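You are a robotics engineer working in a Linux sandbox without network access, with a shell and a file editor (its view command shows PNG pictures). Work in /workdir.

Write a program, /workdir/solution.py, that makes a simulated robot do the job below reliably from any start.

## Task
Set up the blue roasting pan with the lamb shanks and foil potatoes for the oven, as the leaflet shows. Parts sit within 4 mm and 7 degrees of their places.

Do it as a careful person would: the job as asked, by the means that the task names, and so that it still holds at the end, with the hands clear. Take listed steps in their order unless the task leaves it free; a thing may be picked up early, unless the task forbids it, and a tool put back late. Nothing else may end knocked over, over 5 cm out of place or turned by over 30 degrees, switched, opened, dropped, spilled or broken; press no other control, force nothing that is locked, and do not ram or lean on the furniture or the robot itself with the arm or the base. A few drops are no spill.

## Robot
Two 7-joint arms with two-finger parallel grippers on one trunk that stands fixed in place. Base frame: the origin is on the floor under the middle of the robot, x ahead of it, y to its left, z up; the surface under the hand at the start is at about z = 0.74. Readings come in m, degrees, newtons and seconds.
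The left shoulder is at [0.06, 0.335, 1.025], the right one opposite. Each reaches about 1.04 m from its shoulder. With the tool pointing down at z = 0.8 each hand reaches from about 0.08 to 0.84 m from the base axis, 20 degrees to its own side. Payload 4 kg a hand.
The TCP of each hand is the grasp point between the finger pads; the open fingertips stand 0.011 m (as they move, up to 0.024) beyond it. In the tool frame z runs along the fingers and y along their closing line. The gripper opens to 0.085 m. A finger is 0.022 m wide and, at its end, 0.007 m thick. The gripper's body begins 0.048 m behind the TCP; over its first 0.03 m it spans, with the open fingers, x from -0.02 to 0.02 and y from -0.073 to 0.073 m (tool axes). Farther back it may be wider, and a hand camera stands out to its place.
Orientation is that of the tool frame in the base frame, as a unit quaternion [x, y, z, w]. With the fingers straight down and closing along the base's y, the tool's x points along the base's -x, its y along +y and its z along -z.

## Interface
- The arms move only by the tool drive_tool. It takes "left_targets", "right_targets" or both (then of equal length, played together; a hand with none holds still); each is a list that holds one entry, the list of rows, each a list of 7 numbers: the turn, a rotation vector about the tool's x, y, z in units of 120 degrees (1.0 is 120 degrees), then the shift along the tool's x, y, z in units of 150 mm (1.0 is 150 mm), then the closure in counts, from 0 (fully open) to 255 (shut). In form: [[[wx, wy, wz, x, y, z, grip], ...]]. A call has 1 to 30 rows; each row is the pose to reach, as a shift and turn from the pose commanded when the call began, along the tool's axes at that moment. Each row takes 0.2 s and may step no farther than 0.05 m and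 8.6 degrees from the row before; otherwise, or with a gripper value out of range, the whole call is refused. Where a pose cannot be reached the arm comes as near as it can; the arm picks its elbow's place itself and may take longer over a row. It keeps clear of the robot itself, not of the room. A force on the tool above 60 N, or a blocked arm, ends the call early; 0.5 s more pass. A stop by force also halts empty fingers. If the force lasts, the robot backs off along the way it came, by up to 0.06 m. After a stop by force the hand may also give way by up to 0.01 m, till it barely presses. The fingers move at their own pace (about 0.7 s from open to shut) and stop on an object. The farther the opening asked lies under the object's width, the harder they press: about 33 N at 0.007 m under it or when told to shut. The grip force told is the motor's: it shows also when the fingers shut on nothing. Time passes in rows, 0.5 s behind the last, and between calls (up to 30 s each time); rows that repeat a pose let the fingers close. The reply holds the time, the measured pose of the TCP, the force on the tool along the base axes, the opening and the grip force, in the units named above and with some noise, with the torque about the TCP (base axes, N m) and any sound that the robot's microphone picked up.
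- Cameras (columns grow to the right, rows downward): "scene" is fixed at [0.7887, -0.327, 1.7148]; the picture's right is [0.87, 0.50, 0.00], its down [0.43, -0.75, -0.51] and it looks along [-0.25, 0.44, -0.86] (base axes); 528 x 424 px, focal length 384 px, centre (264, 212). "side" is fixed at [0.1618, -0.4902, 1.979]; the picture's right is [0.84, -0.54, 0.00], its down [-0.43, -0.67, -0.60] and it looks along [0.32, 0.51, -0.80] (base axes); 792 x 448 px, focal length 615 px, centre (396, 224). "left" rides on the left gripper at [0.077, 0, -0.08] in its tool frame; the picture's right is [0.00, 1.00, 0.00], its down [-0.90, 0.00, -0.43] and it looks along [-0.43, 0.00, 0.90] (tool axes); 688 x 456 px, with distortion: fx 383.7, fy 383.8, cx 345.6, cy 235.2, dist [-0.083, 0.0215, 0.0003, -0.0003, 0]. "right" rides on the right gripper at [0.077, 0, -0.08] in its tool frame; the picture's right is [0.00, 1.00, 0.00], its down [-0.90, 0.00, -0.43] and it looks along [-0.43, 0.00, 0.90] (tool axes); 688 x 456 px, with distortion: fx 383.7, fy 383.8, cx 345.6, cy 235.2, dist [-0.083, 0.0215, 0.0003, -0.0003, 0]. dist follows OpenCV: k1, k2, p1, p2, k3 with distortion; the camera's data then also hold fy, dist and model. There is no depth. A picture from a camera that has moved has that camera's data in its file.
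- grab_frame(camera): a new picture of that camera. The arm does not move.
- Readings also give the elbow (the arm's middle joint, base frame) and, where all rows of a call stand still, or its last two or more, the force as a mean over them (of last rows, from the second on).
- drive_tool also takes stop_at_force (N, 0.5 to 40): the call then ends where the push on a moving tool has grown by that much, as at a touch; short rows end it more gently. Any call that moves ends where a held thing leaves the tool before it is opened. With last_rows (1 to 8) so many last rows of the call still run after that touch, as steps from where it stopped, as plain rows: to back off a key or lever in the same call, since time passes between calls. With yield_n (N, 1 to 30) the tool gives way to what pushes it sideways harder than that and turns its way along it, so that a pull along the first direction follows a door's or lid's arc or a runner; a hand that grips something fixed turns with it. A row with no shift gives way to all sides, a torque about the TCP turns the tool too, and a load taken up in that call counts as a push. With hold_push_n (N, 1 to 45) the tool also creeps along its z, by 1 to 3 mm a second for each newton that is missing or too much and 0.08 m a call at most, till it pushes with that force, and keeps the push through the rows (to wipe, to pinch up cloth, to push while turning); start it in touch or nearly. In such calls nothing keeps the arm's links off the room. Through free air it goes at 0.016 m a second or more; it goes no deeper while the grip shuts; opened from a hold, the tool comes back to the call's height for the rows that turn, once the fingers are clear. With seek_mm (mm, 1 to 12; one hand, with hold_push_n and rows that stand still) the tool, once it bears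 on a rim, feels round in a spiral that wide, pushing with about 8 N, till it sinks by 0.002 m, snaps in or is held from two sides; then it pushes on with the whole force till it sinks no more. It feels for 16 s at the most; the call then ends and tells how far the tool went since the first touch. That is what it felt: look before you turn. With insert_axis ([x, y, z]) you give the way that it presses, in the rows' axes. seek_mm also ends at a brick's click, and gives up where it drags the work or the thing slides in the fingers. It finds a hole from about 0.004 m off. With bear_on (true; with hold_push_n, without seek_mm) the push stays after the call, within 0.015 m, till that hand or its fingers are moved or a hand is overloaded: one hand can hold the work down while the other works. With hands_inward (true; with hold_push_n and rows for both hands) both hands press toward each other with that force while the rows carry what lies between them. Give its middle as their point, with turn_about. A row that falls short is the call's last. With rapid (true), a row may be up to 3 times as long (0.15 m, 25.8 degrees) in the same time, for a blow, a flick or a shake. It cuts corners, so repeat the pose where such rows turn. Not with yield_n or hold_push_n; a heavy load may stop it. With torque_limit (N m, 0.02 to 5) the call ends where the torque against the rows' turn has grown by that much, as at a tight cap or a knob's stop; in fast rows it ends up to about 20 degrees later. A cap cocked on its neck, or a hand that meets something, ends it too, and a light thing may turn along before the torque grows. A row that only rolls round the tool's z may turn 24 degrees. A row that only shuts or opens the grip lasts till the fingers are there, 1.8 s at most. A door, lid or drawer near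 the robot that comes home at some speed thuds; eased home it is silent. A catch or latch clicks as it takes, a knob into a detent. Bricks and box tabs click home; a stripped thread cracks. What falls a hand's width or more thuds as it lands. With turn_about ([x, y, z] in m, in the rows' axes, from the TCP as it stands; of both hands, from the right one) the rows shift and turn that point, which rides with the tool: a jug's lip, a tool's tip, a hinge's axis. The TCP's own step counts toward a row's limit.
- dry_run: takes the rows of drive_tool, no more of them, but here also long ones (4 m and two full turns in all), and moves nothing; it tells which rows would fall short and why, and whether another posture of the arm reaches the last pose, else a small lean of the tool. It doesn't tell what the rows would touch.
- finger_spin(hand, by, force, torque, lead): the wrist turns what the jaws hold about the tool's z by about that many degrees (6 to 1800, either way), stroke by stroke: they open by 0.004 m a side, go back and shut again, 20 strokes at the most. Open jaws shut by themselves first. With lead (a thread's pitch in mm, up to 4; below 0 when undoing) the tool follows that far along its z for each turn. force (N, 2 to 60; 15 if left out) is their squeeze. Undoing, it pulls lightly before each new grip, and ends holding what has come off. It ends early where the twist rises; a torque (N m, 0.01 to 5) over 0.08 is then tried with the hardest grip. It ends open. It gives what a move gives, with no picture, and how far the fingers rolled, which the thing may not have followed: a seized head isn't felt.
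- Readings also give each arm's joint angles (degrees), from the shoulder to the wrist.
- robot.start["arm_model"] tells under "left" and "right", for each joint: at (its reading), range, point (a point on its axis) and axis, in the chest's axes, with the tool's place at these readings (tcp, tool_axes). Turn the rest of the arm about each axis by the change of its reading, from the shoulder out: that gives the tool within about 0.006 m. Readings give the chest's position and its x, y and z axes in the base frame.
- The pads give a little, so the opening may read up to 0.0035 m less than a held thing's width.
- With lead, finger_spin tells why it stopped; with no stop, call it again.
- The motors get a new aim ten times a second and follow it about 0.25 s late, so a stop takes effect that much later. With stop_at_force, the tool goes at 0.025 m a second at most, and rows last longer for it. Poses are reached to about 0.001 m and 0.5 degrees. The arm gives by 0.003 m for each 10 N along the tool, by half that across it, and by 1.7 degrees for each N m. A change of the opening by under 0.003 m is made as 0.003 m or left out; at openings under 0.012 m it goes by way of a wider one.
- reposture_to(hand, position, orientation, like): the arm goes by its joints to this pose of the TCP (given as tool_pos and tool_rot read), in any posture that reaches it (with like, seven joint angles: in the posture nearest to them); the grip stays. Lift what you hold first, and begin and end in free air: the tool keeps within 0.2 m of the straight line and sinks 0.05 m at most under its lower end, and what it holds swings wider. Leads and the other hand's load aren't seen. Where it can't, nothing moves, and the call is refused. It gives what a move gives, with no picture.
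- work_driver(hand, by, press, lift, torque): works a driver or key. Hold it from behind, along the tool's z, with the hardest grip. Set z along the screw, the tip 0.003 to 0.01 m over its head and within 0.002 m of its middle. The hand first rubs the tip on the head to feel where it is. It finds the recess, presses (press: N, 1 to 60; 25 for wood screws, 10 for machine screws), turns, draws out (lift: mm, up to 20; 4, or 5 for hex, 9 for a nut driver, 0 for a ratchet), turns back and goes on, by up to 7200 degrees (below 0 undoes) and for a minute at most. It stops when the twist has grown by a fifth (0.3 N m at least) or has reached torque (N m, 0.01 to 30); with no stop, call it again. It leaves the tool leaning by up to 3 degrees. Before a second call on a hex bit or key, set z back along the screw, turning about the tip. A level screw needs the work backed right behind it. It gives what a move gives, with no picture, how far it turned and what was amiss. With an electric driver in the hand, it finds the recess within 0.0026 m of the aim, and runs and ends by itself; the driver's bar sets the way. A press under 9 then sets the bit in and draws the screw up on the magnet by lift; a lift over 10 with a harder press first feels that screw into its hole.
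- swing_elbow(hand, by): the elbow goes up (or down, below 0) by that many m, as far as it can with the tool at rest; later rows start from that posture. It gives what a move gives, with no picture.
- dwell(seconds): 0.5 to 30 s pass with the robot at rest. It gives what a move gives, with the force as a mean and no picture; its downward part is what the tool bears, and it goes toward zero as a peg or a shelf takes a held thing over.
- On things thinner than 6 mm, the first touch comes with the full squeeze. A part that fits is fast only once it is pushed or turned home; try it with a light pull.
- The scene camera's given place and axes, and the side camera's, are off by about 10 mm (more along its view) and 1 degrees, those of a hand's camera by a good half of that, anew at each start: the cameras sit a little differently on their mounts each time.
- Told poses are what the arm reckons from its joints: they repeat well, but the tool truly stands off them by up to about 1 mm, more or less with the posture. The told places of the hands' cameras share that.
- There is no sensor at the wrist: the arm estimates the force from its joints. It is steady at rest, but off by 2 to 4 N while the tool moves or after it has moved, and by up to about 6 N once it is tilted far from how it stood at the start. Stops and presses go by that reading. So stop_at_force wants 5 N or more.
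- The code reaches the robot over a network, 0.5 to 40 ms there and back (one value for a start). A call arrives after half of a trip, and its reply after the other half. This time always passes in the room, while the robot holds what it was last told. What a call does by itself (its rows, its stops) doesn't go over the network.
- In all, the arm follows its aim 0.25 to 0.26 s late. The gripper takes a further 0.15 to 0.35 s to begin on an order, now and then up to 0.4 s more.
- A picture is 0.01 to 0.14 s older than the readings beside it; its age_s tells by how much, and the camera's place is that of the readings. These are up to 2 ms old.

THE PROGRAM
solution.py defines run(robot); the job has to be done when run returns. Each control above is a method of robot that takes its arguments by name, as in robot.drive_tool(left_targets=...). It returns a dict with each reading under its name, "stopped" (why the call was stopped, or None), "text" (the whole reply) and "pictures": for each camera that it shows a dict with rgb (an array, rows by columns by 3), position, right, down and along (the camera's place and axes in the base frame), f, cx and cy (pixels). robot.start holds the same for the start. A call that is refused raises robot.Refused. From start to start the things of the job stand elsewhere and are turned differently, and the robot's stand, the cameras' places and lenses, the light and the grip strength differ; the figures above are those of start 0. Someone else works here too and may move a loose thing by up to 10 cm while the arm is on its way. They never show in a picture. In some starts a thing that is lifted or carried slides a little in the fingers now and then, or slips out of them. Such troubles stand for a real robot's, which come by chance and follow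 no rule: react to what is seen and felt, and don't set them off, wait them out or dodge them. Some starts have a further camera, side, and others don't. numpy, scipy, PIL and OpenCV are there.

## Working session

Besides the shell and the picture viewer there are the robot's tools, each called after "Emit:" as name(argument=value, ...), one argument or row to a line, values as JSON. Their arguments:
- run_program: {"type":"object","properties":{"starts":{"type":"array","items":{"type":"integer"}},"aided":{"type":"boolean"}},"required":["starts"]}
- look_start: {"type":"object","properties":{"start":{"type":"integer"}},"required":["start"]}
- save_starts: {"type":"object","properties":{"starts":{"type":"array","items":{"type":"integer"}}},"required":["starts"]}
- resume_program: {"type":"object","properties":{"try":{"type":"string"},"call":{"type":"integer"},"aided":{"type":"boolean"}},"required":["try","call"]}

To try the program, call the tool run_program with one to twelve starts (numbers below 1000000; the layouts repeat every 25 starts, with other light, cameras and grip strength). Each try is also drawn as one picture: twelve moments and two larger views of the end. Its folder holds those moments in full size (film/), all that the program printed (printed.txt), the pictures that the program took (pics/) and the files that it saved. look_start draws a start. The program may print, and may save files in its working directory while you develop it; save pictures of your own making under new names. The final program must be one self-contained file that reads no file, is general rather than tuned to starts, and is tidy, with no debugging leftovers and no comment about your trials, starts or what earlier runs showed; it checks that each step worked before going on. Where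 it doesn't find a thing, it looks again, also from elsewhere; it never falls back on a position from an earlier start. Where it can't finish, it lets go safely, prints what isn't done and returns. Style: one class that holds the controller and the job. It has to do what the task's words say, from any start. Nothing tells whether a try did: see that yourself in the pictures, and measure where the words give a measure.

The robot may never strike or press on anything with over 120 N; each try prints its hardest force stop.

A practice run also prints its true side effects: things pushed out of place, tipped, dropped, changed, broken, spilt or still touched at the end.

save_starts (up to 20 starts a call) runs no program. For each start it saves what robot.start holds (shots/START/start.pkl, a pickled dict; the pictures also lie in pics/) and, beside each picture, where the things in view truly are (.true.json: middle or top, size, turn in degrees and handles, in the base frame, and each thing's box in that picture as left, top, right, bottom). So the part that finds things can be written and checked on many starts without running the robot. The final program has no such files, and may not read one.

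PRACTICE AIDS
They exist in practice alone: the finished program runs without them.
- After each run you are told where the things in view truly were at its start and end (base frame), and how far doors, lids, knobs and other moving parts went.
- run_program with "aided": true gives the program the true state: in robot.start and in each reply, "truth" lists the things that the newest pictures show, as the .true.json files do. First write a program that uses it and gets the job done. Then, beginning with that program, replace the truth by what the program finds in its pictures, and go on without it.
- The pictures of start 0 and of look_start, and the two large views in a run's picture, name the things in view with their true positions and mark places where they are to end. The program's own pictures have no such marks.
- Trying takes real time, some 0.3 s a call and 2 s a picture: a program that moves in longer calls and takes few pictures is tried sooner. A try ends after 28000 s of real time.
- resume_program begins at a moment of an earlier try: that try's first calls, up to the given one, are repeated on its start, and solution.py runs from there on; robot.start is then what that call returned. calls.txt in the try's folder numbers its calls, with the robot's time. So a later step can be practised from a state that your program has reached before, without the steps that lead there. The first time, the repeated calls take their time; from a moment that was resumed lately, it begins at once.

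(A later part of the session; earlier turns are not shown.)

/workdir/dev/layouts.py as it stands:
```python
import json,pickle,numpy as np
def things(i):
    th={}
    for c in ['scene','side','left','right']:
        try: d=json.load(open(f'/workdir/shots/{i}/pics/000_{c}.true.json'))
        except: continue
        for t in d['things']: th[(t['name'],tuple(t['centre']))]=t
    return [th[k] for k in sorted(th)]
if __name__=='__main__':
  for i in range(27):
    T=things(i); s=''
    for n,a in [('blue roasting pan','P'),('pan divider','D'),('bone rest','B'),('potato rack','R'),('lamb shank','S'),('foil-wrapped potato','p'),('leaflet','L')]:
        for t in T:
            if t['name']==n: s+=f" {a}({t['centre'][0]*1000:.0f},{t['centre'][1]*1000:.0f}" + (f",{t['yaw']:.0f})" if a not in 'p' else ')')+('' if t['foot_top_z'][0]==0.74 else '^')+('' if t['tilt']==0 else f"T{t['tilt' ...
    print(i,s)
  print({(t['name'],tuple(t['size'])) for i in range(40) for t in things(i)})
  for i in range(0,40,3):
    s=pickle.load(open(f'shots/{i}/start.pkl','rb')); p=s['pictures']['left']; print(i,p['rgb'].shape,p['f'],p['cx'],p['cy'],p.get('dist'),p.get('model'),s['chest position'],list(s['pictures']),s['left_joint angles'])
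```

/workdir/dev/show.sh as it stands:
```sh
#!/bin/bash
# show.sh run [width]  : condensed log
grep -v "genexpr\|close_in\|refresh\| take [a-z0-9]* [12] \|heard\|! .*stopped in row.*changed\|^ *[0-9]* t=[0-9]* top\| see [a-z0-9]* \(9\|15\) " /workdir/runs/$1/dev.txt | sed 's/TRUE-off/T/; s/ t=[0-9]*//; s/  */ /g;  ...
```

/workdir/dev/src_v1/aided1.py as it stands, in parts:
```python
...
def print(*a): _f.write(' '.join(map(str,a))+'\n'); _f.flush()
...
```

```bash
cd /workdir; python3 - <<'E'
import sys; sys.path.insert(0,'dev')
from layouts import things
import numpy as np
for i in range(25):
    T={ (t['name'],tuple(np.round(t['centre'],2))):t for j in (i,i+25) if j<40 for t in things(j)}.values()
    b=[t for t in T if t['name']=='red meat board']
    L=[t for t in T if t['name']=='leaflet']
    print(i,'leaf',[t['centre'][:2] for t in L],'shanks',[(t['centre'],round(t['yaw']),t['tilt']) for t in T if t['name']=='lamb shank'],'board',[(t['centre'][:2],round(t['yaw'])) for t in b])
print(b)
E
dev/show.sh 013_start9 150 | grep -A32 "seat shank (0, 109, 29) try 1" | grep -v " see "; cat runs/013_start9/printed.txt
```

```text
0 leaf [[0.935, 0.35]] shanks [([0.697, 0.565, 0.779], -2, 0), ([0.714, 0.693, 0.779], 15, 0)] board [([0.695, 0.611], -89)]
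1 leaf [] shanks [([0.436, 0.537, 0.769], 73, 0), ([0.777, 0.646, 0.779], -19, 0)] board [([0.736, 0.596], -90)]
2 leaf [] shanks [([0.42, 0.575, 0.769], 141, 0), ([0.693, 0.743, 0.779], 4, 0)] board [([0.693, 0.697], -90)]
3 leaf [] shanks [([0.352, 0.599, 0.769], 24, 0), ([0.693, 0.643, 0.779], 4, 0)] board [([0.693, 0.597], -90)]
4 leaf [] shanks [([0.694, 0.693, 0.779], 4, 0), ([0.734, 0.611, 0.779], 2, 0)] board []
5 leaf [] shanks [([0.556, 0.7, 0.779], 177, 0), ([0.665, 0.605, 0.779], -2, 0)] board [([0.664, 0.651], -89)]
6 leaf [] shanks [([0.356, 0.575, 0.769], -152, 0), ([0.593, 0.708, 0.779], -174, 0)] board [([0.655, 0.651], -90)]
7 leaf [[0.924, 0.522]] shanks [([0.446, 0.772, 0.769], 151, 0), ([0.693, 0.651, 0.779], -3, 0), ([0.445, 0.772, 0.769], 151, 0)] board [([0.693, 0.697], -90)]
8 leaf [] shanks [([0.664, 0.767, 0.779], 22, 0), ([0.693, 0.651, 0.779], -3, 0)] board []
9 leaf [] shanks [([0.627, 0.856, 0.771], 178, 35), ([0.694, 0.7, 0.779], -3, 0)] board [([0.693, 0.746], -90)]
10 leaf [] shanks [([0.694, 0.601, 0.779], -3, 0), ([0.694, 0.693, 0.779], 4, 0)] board []
11 leaf [] shanks [([0.713, 0.547, 0.779], -3, 0), ([0.729, 0.642, 0.779], -2, 0)] board [([0.712, 0.593], -90)]
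12 leaf [] shanks [([0.673, 0.783, 0.779], 177, 0), ([0.678, 0.668, 0.779], -5, 0)] board [([0.679, 0.714], -92)]
13 leaf [] shanks [([0.669, 0.677, 0.779], 2, 0), ([0.697, 0.565, 0.779], 0, 0)] board []
14 leaf [] shanks [([0.544, 0.716, 0.769], -116, 0), ([0.763, 0.708, 0.779], 16, 0)] board [([0.743, 0.697], -90)]
15 leaf [] shanks [([0.693, 0.601, 0.779], -3, 0), ([0.73, 0.694, 0.779], -14, 0)] board []
16 leaf [] shanks [([0.415, 0.477, 0.769], -6, 0), ([0.754, 0.755, 0.77], 0, 44)] board [([0.693, 0.645], -90)]
17 leaf [] shanks [([0.694, 0.601, 0.779], -3, 0), ([0.787, 0.694, 0.779], 13, 0)] board []
18 leaf [] shanks [([0.699, 0.567, 0.779], -5, 0), ([0.701, 0.659, 0.779], 2, 0)] board [([0.7, 0.613], -92)]
19 leaf [] shanks [([0.706, 0.758, 0.779], 6, 0), ([0.709, 0.666, 0.779], -1, 0)] board []
20 leaf [] shanks [([0.666, 0.672, 0.779], -13, 0), ([0.693, 0.551, 0.779], -3, 0)] board [([0.693, 0.597], -90)]
21 leaf [[0.93, 0.529]] shanks [([0.363, 0.662, 0.769], -28, 0), ([0.694, 0.601, 0.779], -3, 0)] board [([0.693, 0.647], -90)]
22 leaf [] shanks [([0.462, 0.756, 0.769], 129, 0), ([0.741, 0.804, 0.779], 4, 0)] board []
23 leaf [] shanks [([0.509, 0.537, 0.769], -177, 0), ([0.682, 0.672, 0.779], -5, 0)] board [([0.743, 0.597], -90)]
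24 leaf [] shanks [([0.484, 0.656, 0.769], 119, 0), ([0.735, 0.652, 0.779], 1, 0)] board []
[]
 75 == seat shank (0, 109, 29) try 1 cpu 11
 77 take shank2 c70 x-4 w52 o70 r56 (0,20) -> [-0.2 109. 29.] 0.1
 82 took 0.0532 T [0.3 0.4 0.2] 0 tilt 0
 84 SLIPPED 0.04 [-3.2 107.4 127.4] -0.1 T [-12.5 6.8 -14.1] -39 tilt 44
 86 released 0.0557 T [6.3 -61.7 0.] -4 tilt 150
 90 == seat shank (0, 109, 29) try 2 cpu 15
 90 take shank2 c148 x4 w46 o51 r51 (0,10) -> [-0.2 109. 29.] 0.1
 95 took 0.0475 T [-0.6 -0.4 -0.2] -1 tilt 150
 97 carried 0.0444 [4. 105.3 121.6] 0.1 T [-5.7 -1. 1.6] -19 tilt 119
 99 BLOCKED [0.6 -0.4 50.5] [0.2, -0.2, -0.9] 0.0444 T [-5.6 -0.7 52.] -18 tilt 119
101 carried 0.0444 [9.7 44.2 121.8] -3.9 T [-5.7 -0.7 1.4] -19 tilt 118
103 BLOCKED [0.4 -0.4 50.7] [1.8, -0.3, -0.5] 0.0444 T [-5.4 -0.3 51.7] -19 tilt 119
104 PUSHED rest (46, 76, 21) [9. 0. 3.] drive_tool set_fingers let_go let_go
105 released 0.0508 T [46.2 -64.8 21.] -12 tilt 145
113 tumbled shank2 [45.4 44.3 50.7] -12.4 T19 T [0.8 0.2 -0.7] 0 tilt 145
113 == seat shank (0, 109, 29) try 3 cpu 18
113 take shank2 c108 x-14 w55 o60 r60 (0,20) -> [-0.2 109. 29.] 0.1
118 took 0.0561 T [0.5 -0.1 -1.5] 0 tilt 145
119 PUSHED rest (46, 76, 21) [-10. 0. -3.] drive_tool follow move carry
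120 carried 0.0561 [-14.2 103.7 119.5] 0.2 T [0.4 0.1 -1.6] -0 tilt 150
123 lowered [-0. 0.1 1.6] [0.4, -0.2, -2.9] 0.0561 T [0.4 0.3 0.] -0 tilt 150
125 released 0.0596 T [-0.6 0.3 0.] -0 tilt 150
127 SEATED shank2 (0, 109, 29) [-0.3 -0.3 -0.8] T [-0.6 0.3 0.] -0 tilt 150
127 == seat shank (0, 43, 29) try 1 cpu 21
132 tumbled shank1 [-53.6 390.9 24.4] 178.1 T [-0.7 -0.4 1.6] -0 tilt 35
132 MAKE-WAY shank1
The pan is set up as the leaflet shows.
```

```bash
cd /workdir; cat dev/t_v.py; grep -n "grab" runs/013_start16/calls.txt | tail -8; python3 dev/t_v.py 013_start16 2 1 86 87 88 2>&1 | tail -3
```

```text
from lib import *
run=sys.argv[1]; ns=list(map(int,sys.argv[4:])); sh=S(run)
sel=[s for s in sh if s['n'] in ns]
mont([pic(s)['rgb'] for s in sel],int(sys.argv[2]),'../view/a.png',float(sys.argv[3]),labels=['%d %s'%(s['n'],s['tag']) for s in sel])
print([s['n'] for s in sh][:60])
56:56 125.0 s grab_frame
67:67 144.8 s grab_frame
69:69 150.2 s grab_frame
71:71 155.1 s grab_frame
83:83 176.0 s grab_frame
85:85 178.9 s grab_frame
86:86 179.2 s grab_frame
88:88 181.2 s grab_frame
    fp = builtins.open(filename, "w+b")
FileNotFoundError: [Errno 2] No such file or directory: '../view/a.png'
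```

```bash
cd /workdir/dev; python3 t_v.py 013_start16 2 1 83 85 86 88 | tail -1; python3 - <<'E'
from layouts import things
print([t for t in things(16) if t['name'] in('red meat board','lamb shank')])
E
./show.sh 013_start9 150 | grep -A26 "MAKE-WAY shank1" | grep -v " see "
```

```text
[4, 6, 8, 10, 12, 14, 16, 18, 20, 22, 25, 36, 38, 40, 52, 54, 56, 67, 69, 71, 83, 85, 86, 88]
[{'name': 'lamb shank', 'centre': [0.415, 0.477, 0.769], 'size': [0.159, 0.058, 0.058], 'yaw': -6.0, 'tilt': 0, 'foot_top_z': [0.74, 0.798]}, {'name': 'lamb shank', 'centre': [0.754, 0.755, 0.77], 'size': [0.159, 0.058, 0.058], 'yaw': 0.0, 'tilt': 44, 'foot_top_z': [0.729, 0.811]}, {'name': 'red meat board', 'centre': [0.693, 0.645, 0.745], 'size': [0.178, 0.23, 0.01], 'yaw': -90.0, 'tilt': 0, 'foot_top_z': [0.74, 0.75]}]
132 MAKE-WAY shank1
132 take shank1 c52 x41 w17 o26 r34 (0,-30) -> [-53.6 290.9 24.4] 178.1
137 took 0.0165 T [-1.3 0.6 0.3] 0 tilt 34
142 released 0.0341 T [-3.8 1.5 9.6] -1 tilt 0
144 == seat shank (0, 43, 29) try 2 cpu 23
144 take shank1 c64 x-4 w52 o70 r56 (-10,0) -> [-0.1 43. 29.] 0.1
150 took 0.0513 T [-1.4 -0.1 -1.3] -0 tilt 0
153 carried 0.0499 [-2.5 42.6 119.3] -0.0 T [-5.5 -0.2 6.9] -0 tilt 43
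154 PUSHED shank (0, 109, 29) [-9. -6. 0.] drive_tool follow move lower
156 lowered [-0. 0.3 4.3] [0.7, 0.0, -0.5] 0.0488 T [-4.8 0.3 3.] 1 tilt 2
157 PUSHED shank (0, 109, 29) [0. 2. 0.] drive_tool set_fingers let_go let_go
158 released 0.0563 T [-4.8 0.3 0.] 1 tilt 0
160 == seat shank (0, 43, 29) try 3 cpu 24
160 take shank1 c133 x4 w46 o51 r51 (0,0) -> [-0.1 43. 29.] 0.1
165 took 0.0464 T [0.1 -0.3 -0.] 0 tilt 0
166 carried 0.0464 [-2.1 43.5 53.2] 0.7 T [-0.7 -0.2 1.3] 0 tilt 6
169 lowered [0.9 0.1 2.4] [0.4, -0.5, -0.2] 0.046 T [0.2 -0.7 2.] 1 tilt 2
171 released 0.0504 T [-1.8 -0.7 0.] 1 tilt 0
173 SEATED shank1 (0, 43, 29) [-1.6 -0.5 -1.6] T [-1.8 -0.7 0.] 1 tilt 0
173 == seat shank (0, 109, 29) try 4 cpu 25
175 MAKE-WAY shank2
177 SEATED shank1 (0, 43, 29) [-1.4 -0.6 -1.5] T [-1.8 -0.7 0.] 1 tilt 0
```

View /workdir/view/a.png

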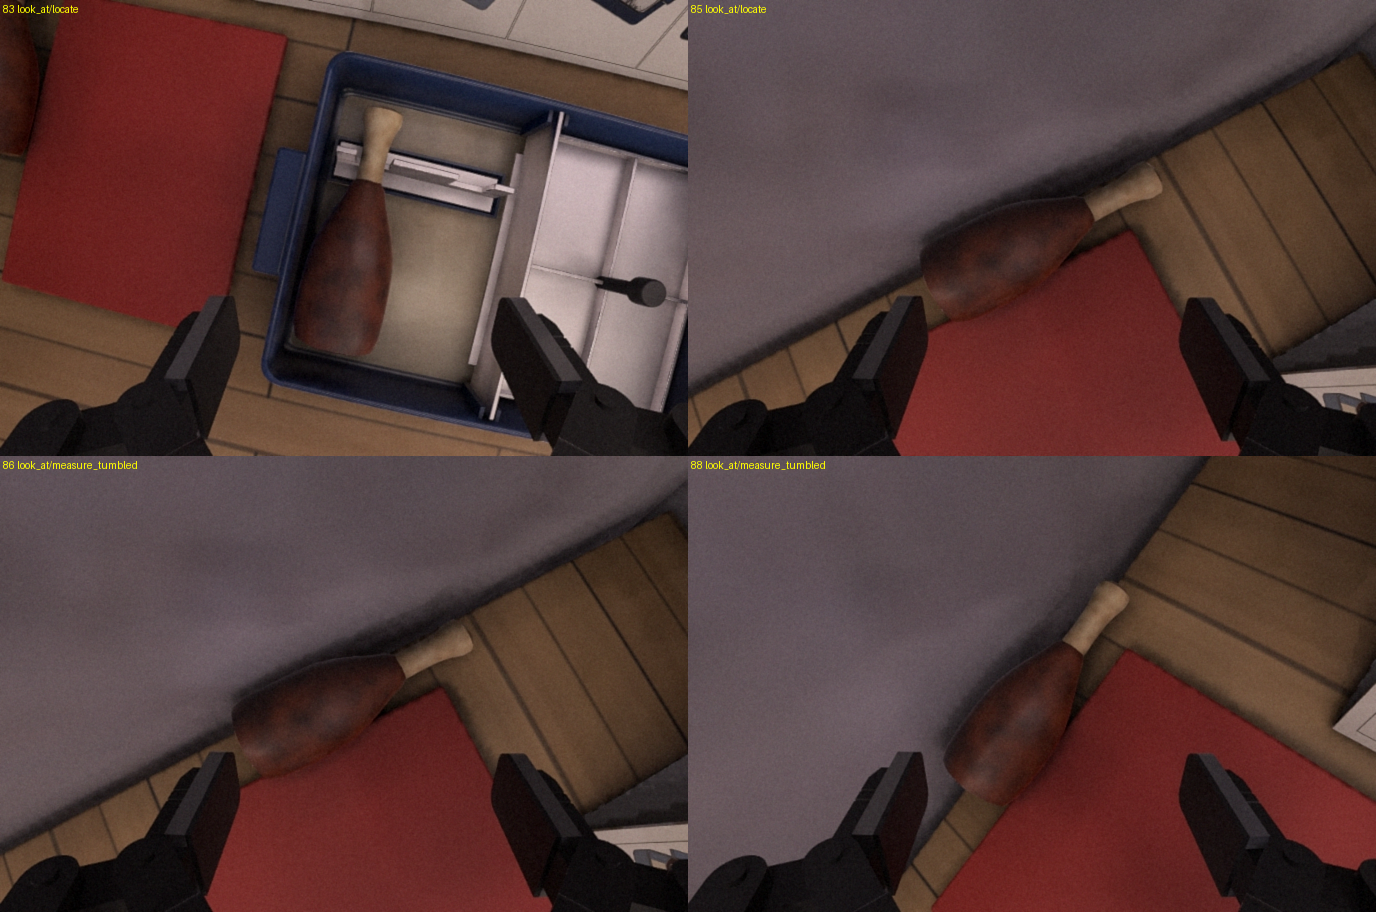

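```bash
cd /workdir; dev/show.sh 013_start18 140 | grep -A200 "seat potato (48, -110, 28) try 1" | head -90
```

```text
188 == seat potato (48, -110, 28) try 1 cpu 30
189 PUSHED shank (0, 43, 29) [-1. -1. 0.] drive_tool follow travel look_at
190 see potato3 1 1.0 [-252.2 -24.8 19.] 163.4 m0.90 other 0.13 T [0.2 0.5 0.] -0 tilt 0
190 take potato3 c81 x0 w51 o68 r55 (0,-20) -> [48.6 -109.8 28.] -179.7
195 took 0.0498 T [0.3 1. -0.7] 0 tilt 0
197 carried 0.0498 [48.9 -103.6 114.3] 0.2 T [0.4 0.9 -0.7] -0 tilt 0
200 lowered [-0.4 0.8 2.3] [0.4, 0.8, -2.5] 0.0498 T [0.1 0.4 1.] -0 tilt 1
202 released 0.0543 T [1.1 0.4 0.] -1 tilt 0
204 see potato3 1 1.0 [47.2 -110.7 27.5] 179.9 m0.61 other 0.33 T [-0.3 -0.5 0.5] -1 tilt 0
204 SEATED potato3 (48, -110, 28) [-1.4 -0.9 -0.5] T [-1.1 -0.4 0.] -1 tilt 0
204 == seat potato (-48, -110, 28) try 1 cpu 32
206 see potato4 1 1.0 [-363.8 -136.7 19.] 172.8 m0.90 other 0.00 T [-1.4 0.3 0.] 0 tilt 0
206 take potato4 c89 x0 w51 o68 r55 (0,-20) -> [-47.4 -110.2 28.] 0.3
211 took 0.0498 T [-1.3 -1.1 0.1] 0 tilt 0
214 carried 0.0498 [-47.9 -104.8 113.9] 0.5 T [-1.5 -0.6 -0.3] 0 tilt 1
217 lowered [0. 0.3 0.9] [1.1, 0.3, -0.9] 0.0498 T [-2.1 0. 1.] -0 tilt 1
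219 released 0.0543 T [-2.1 -1. 0.] -0 tilt 0
221 see potato4 1 1.0 [-49.8 -110.6 28.8] -0.4 m0.65 other 0.36 T [0.3 -0.6 -0.8] 0 tilt 0
221 SEATED potato4 (-48, -110, 28) [-2.4 -0.4 0.8] T [-2.1 -1. 0.] -0 tilt 0
221 == seat potato (48, -44, 28) try 1 cpu 34
223 see potato5 1 1.0 [-252.2 -241.8 19.] 29.4 m0.90 other 0.90 T [0.4 -0.7 0.] -1 tilt 0
223 take potato5 c44 x0 w51 o68 r55 (0,0) -> [48.2 -43.8 28.] 0.3
228 took 0.0521 T [0.4 -0.2 0.] -2 tilt 1
230 carried 0.0486 [49.8 -44.2 116.2] 0.3 T [1.7 0.9 -6.6] -2 tilt 15
234 lowered [-0.9 0.6 8.4] [0.4, -2.3, -0.3] 0.0486 T [0.3 1.6 2.] -2 tilt 15
236 released 0.0547 T [0.2 -3.4 0.] -2 tilt 0
238 see potato5 1 1.0 [46.4 -48.4 34.7] 0.7 m0.69 other 0.30 T [2. 1.2 -6.7] -3 tilt 0
242 tumbled potato5 [46.7 -48.4 32.5] 0.6 T5 T [1.8 1.2 -4.5] -3 tilt 0
242 == seat potato (48, -44, 28) try 2 cpu 38
242 take potato5 c95 x0 w51 o55 r55 (0,0) -> [48.2 -43.8 28.] 0.3
247 took 0.0521 T [0. 0. 0.7] -0 tilt 0
248 carried 0.0521 [49.7 -47.2 51.6] -1.6 T [-0.8 -0.2 -0.] -0 tilt 0
251 lowered [-0.1 -0.4 2.3] [0.7, -1.3, -1.4] 0.0521 T [-0.8 -0.4 3.] -0 tilt 4
253 released 0.0547 T [2.2 -0.5 0.] -3 tilt 0
255 see potato5 1 1.0 [49.7 -44.5 26.7] -2.3 m0.72 other 0.40 T [0.7 0.3 1.3] -1 tilt 0
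255 SEATED potato5 (48, -44, 28) [1.5 -0.7 -1.3] T [2.2 -0.5 0.] -3 tilt 0
255 == seat potato (48, -110, 28) try 2 cpu 39
257 see potato3 1 1.0 [46.8 -113.6 28.4] -1.4 m0.64 other 0.37 T [0.7 0.4 -0.4] 0 tilt 0
257 take potato3 c168 x0 w79 o85 r85 (-5,0) -> [48.6 -109.8 28.] 0.3
262 took 0.0794 T [-0.1 -0.4 0.3] 0 tilt 0
263 carried 0.0794 [44.7 -113.9 45.4] -91.2 T [-0.1 -0.3 -0.4] 0 tilt 0
266 lowered [-0.1 0.7 0.3] [1.4, 1.2, -2.6] 0.0794 T [-0.1 0.6 0.] 1 tilt 0
268 released 0.0851 T [-0.1 0.6 0.] 1 tilt 0
270 see potato3 1 1.0 [48.2 -108.8 27.5] 1.3 m0.67 other 0.37 T [0.3 -0.4 0.5] -0 tilt 0
270 SEATED potato3 (48, -110, 28) [-0.4 0.9 -0.5] T [-0.1 0.6 0.] 1 tilt 0
270 == seat potato (-48, -44, 28) try 1 cpu 41
271 PUSHED potato (48, -110, 28) [1. 4. 0.] drive_tool follow travel look_at
272 see potato6 1 1.0 [-24.3 -380.6 19.] 175.2 m0.90 other 0.00 T [-0.8 -0.4 0.] 2 tilt 0
272 take potato6 c44 x0 w51 o68 r55 (0,0) -> [-47.8 -44.2 28.] -179.7
277 took 0.0521 T [-0.6 -0.5 0.3] 2 tilt 1
279 carried 0.0521 [-47.2 -44.4 115.6] 0.5 T [-0.7 -0.2 0.] 2 tilt 1
282 lowered [0. 0.3 0.7] [2.0, -0.6, -4.3] 0.0521 T [-0.2 -0. 1.] 2 tilt 0
284 released 0.0547 T [-0.2 -0. 0.] 2 tilt 0
286 see potato6 1 1.0 [-47.6 -44.7 27.6] -177.6 m0.73 other 0.49 T [-0.1 -0.5 0.4] -0 tilt 0
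286 SEATED potato6 (-48, -44, 28) [0.2 -0.5 -0.4] T [0.2 0. 0.] 2 tilt 0
286 == seat potato (-48, -110, 28) try 2 cpu 43
288 see potato4 1 1.0 [-51.6 -111. 27.6] -0.2 m0.73 other 0.41 T [0.1 -0.2 0.4] 0 tilt 0
288 MAKE-WAY potato4
290 see potato6 1 1.0 [-47.7 -44.8 27.2] -177.6 m0.71 other 0.48 T [-0.1 -0.6 0.8] -0 tilt 0
290 SEATED potato6 (-48, -44, 28) [0.1 -0.5 -0.8] T [0.2 0. 0.] 2 tilt 0
290 take potato6 c42 x0 w51 o55 r68 (0,0) -> [-186. -20. 19.] -177.6
295 took 0.0521 T [-0.2 -0.2 0.8] -0 tilt 0
297 carried 0.0521 [-186.2 -19.3 114.8] 2.3 T [-0.7 -0.1 0.8] -0 tilt 0
300 lowered [-0.3 -0.1 0.3] [-0.5, -0.4, -1.4] 0.0521 T [-0.5 0.2 1.] -0 tilt 1
302 released 0.0676 T [-0.5 0.2 0.] -0 tilt 0
304 see potato6 1 1.0 [-184.3 -21.2 19.] 1.6 m0.90 other 0.34 T [-1.2 1. 0.] 0 tilt 0
304 == seat potato (-48, -110, 28) try 3 cpu 48
306 see potato4 1 1.0 [-51.8 -110.9 27.7] 179.5 m0.65 other 0.42 T [-0.2 0.3 0.3] 0 tilt 0
306 take potato4 c142 x0 w51 o55 r55 (0,-20) -> [-47.4 -110.2 28.] -179.7
308 NOT-TAKEN 0.0551 T [0.2 18.6 -52.9] 1 tilt 0
310 see potato4 1 1.0 [-51.8 -110.8 27.5] -0.2 m0.68 other 0.39 T [0.2 -0.4 0.5] 0 tilt 0
310 == seat potato (-48, -110, 28) try 4 cpu 50
310 take potato4 c148 x0 w51 o55 r55 (0,-20) -> [-47.4 -110.2 28.] 0.3
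312 NOT-TAKEN 0.0551 T [0.3 -19.8 -50.5] 0 tilt 0
314 see potato4 1 1.0 [-51.9 -110.6 27.2] -0.2 m0.67 other 0.42 T [0.3 -0.6 0.8] 0 tilt 0
314 == seat potato (-48, -110, 28) try 5 cpu 51
314 MAKE-WAY potato4
314 == seat potato (-48, -110, 28) try 6 cpu 56
314 MAKE-WAY potato4
314 == seat potato (-48, -110, 28) try 7 cpu 60
314 MAKE-WAY potato4
314 == seat potato (-48, -110, 28) try 8 cpu 65
314 MAKE-WAY potato4
314 == seat potato (-48, -110, 28) try 9 cpu 69
314 MAKE-WAY potato4
314 == seat potato (-48, -110, 28) try 10 cpu 73
314 MAKE-WAY potato4
314 == seat potato (-48, -110, 28) try 11 cpu 78
FINAL div(0,1) res(-0,0) rac(1,-0) sha(-1,3) sha(-2,-0) pot(-0,1) pot(-4,-1) pot(2,0) pot(-0,0)
END t 550.3 calls 315 pics 71 open 2 tries [1, 1, 1, 3, 6, 2, 11, 2, 1]
```

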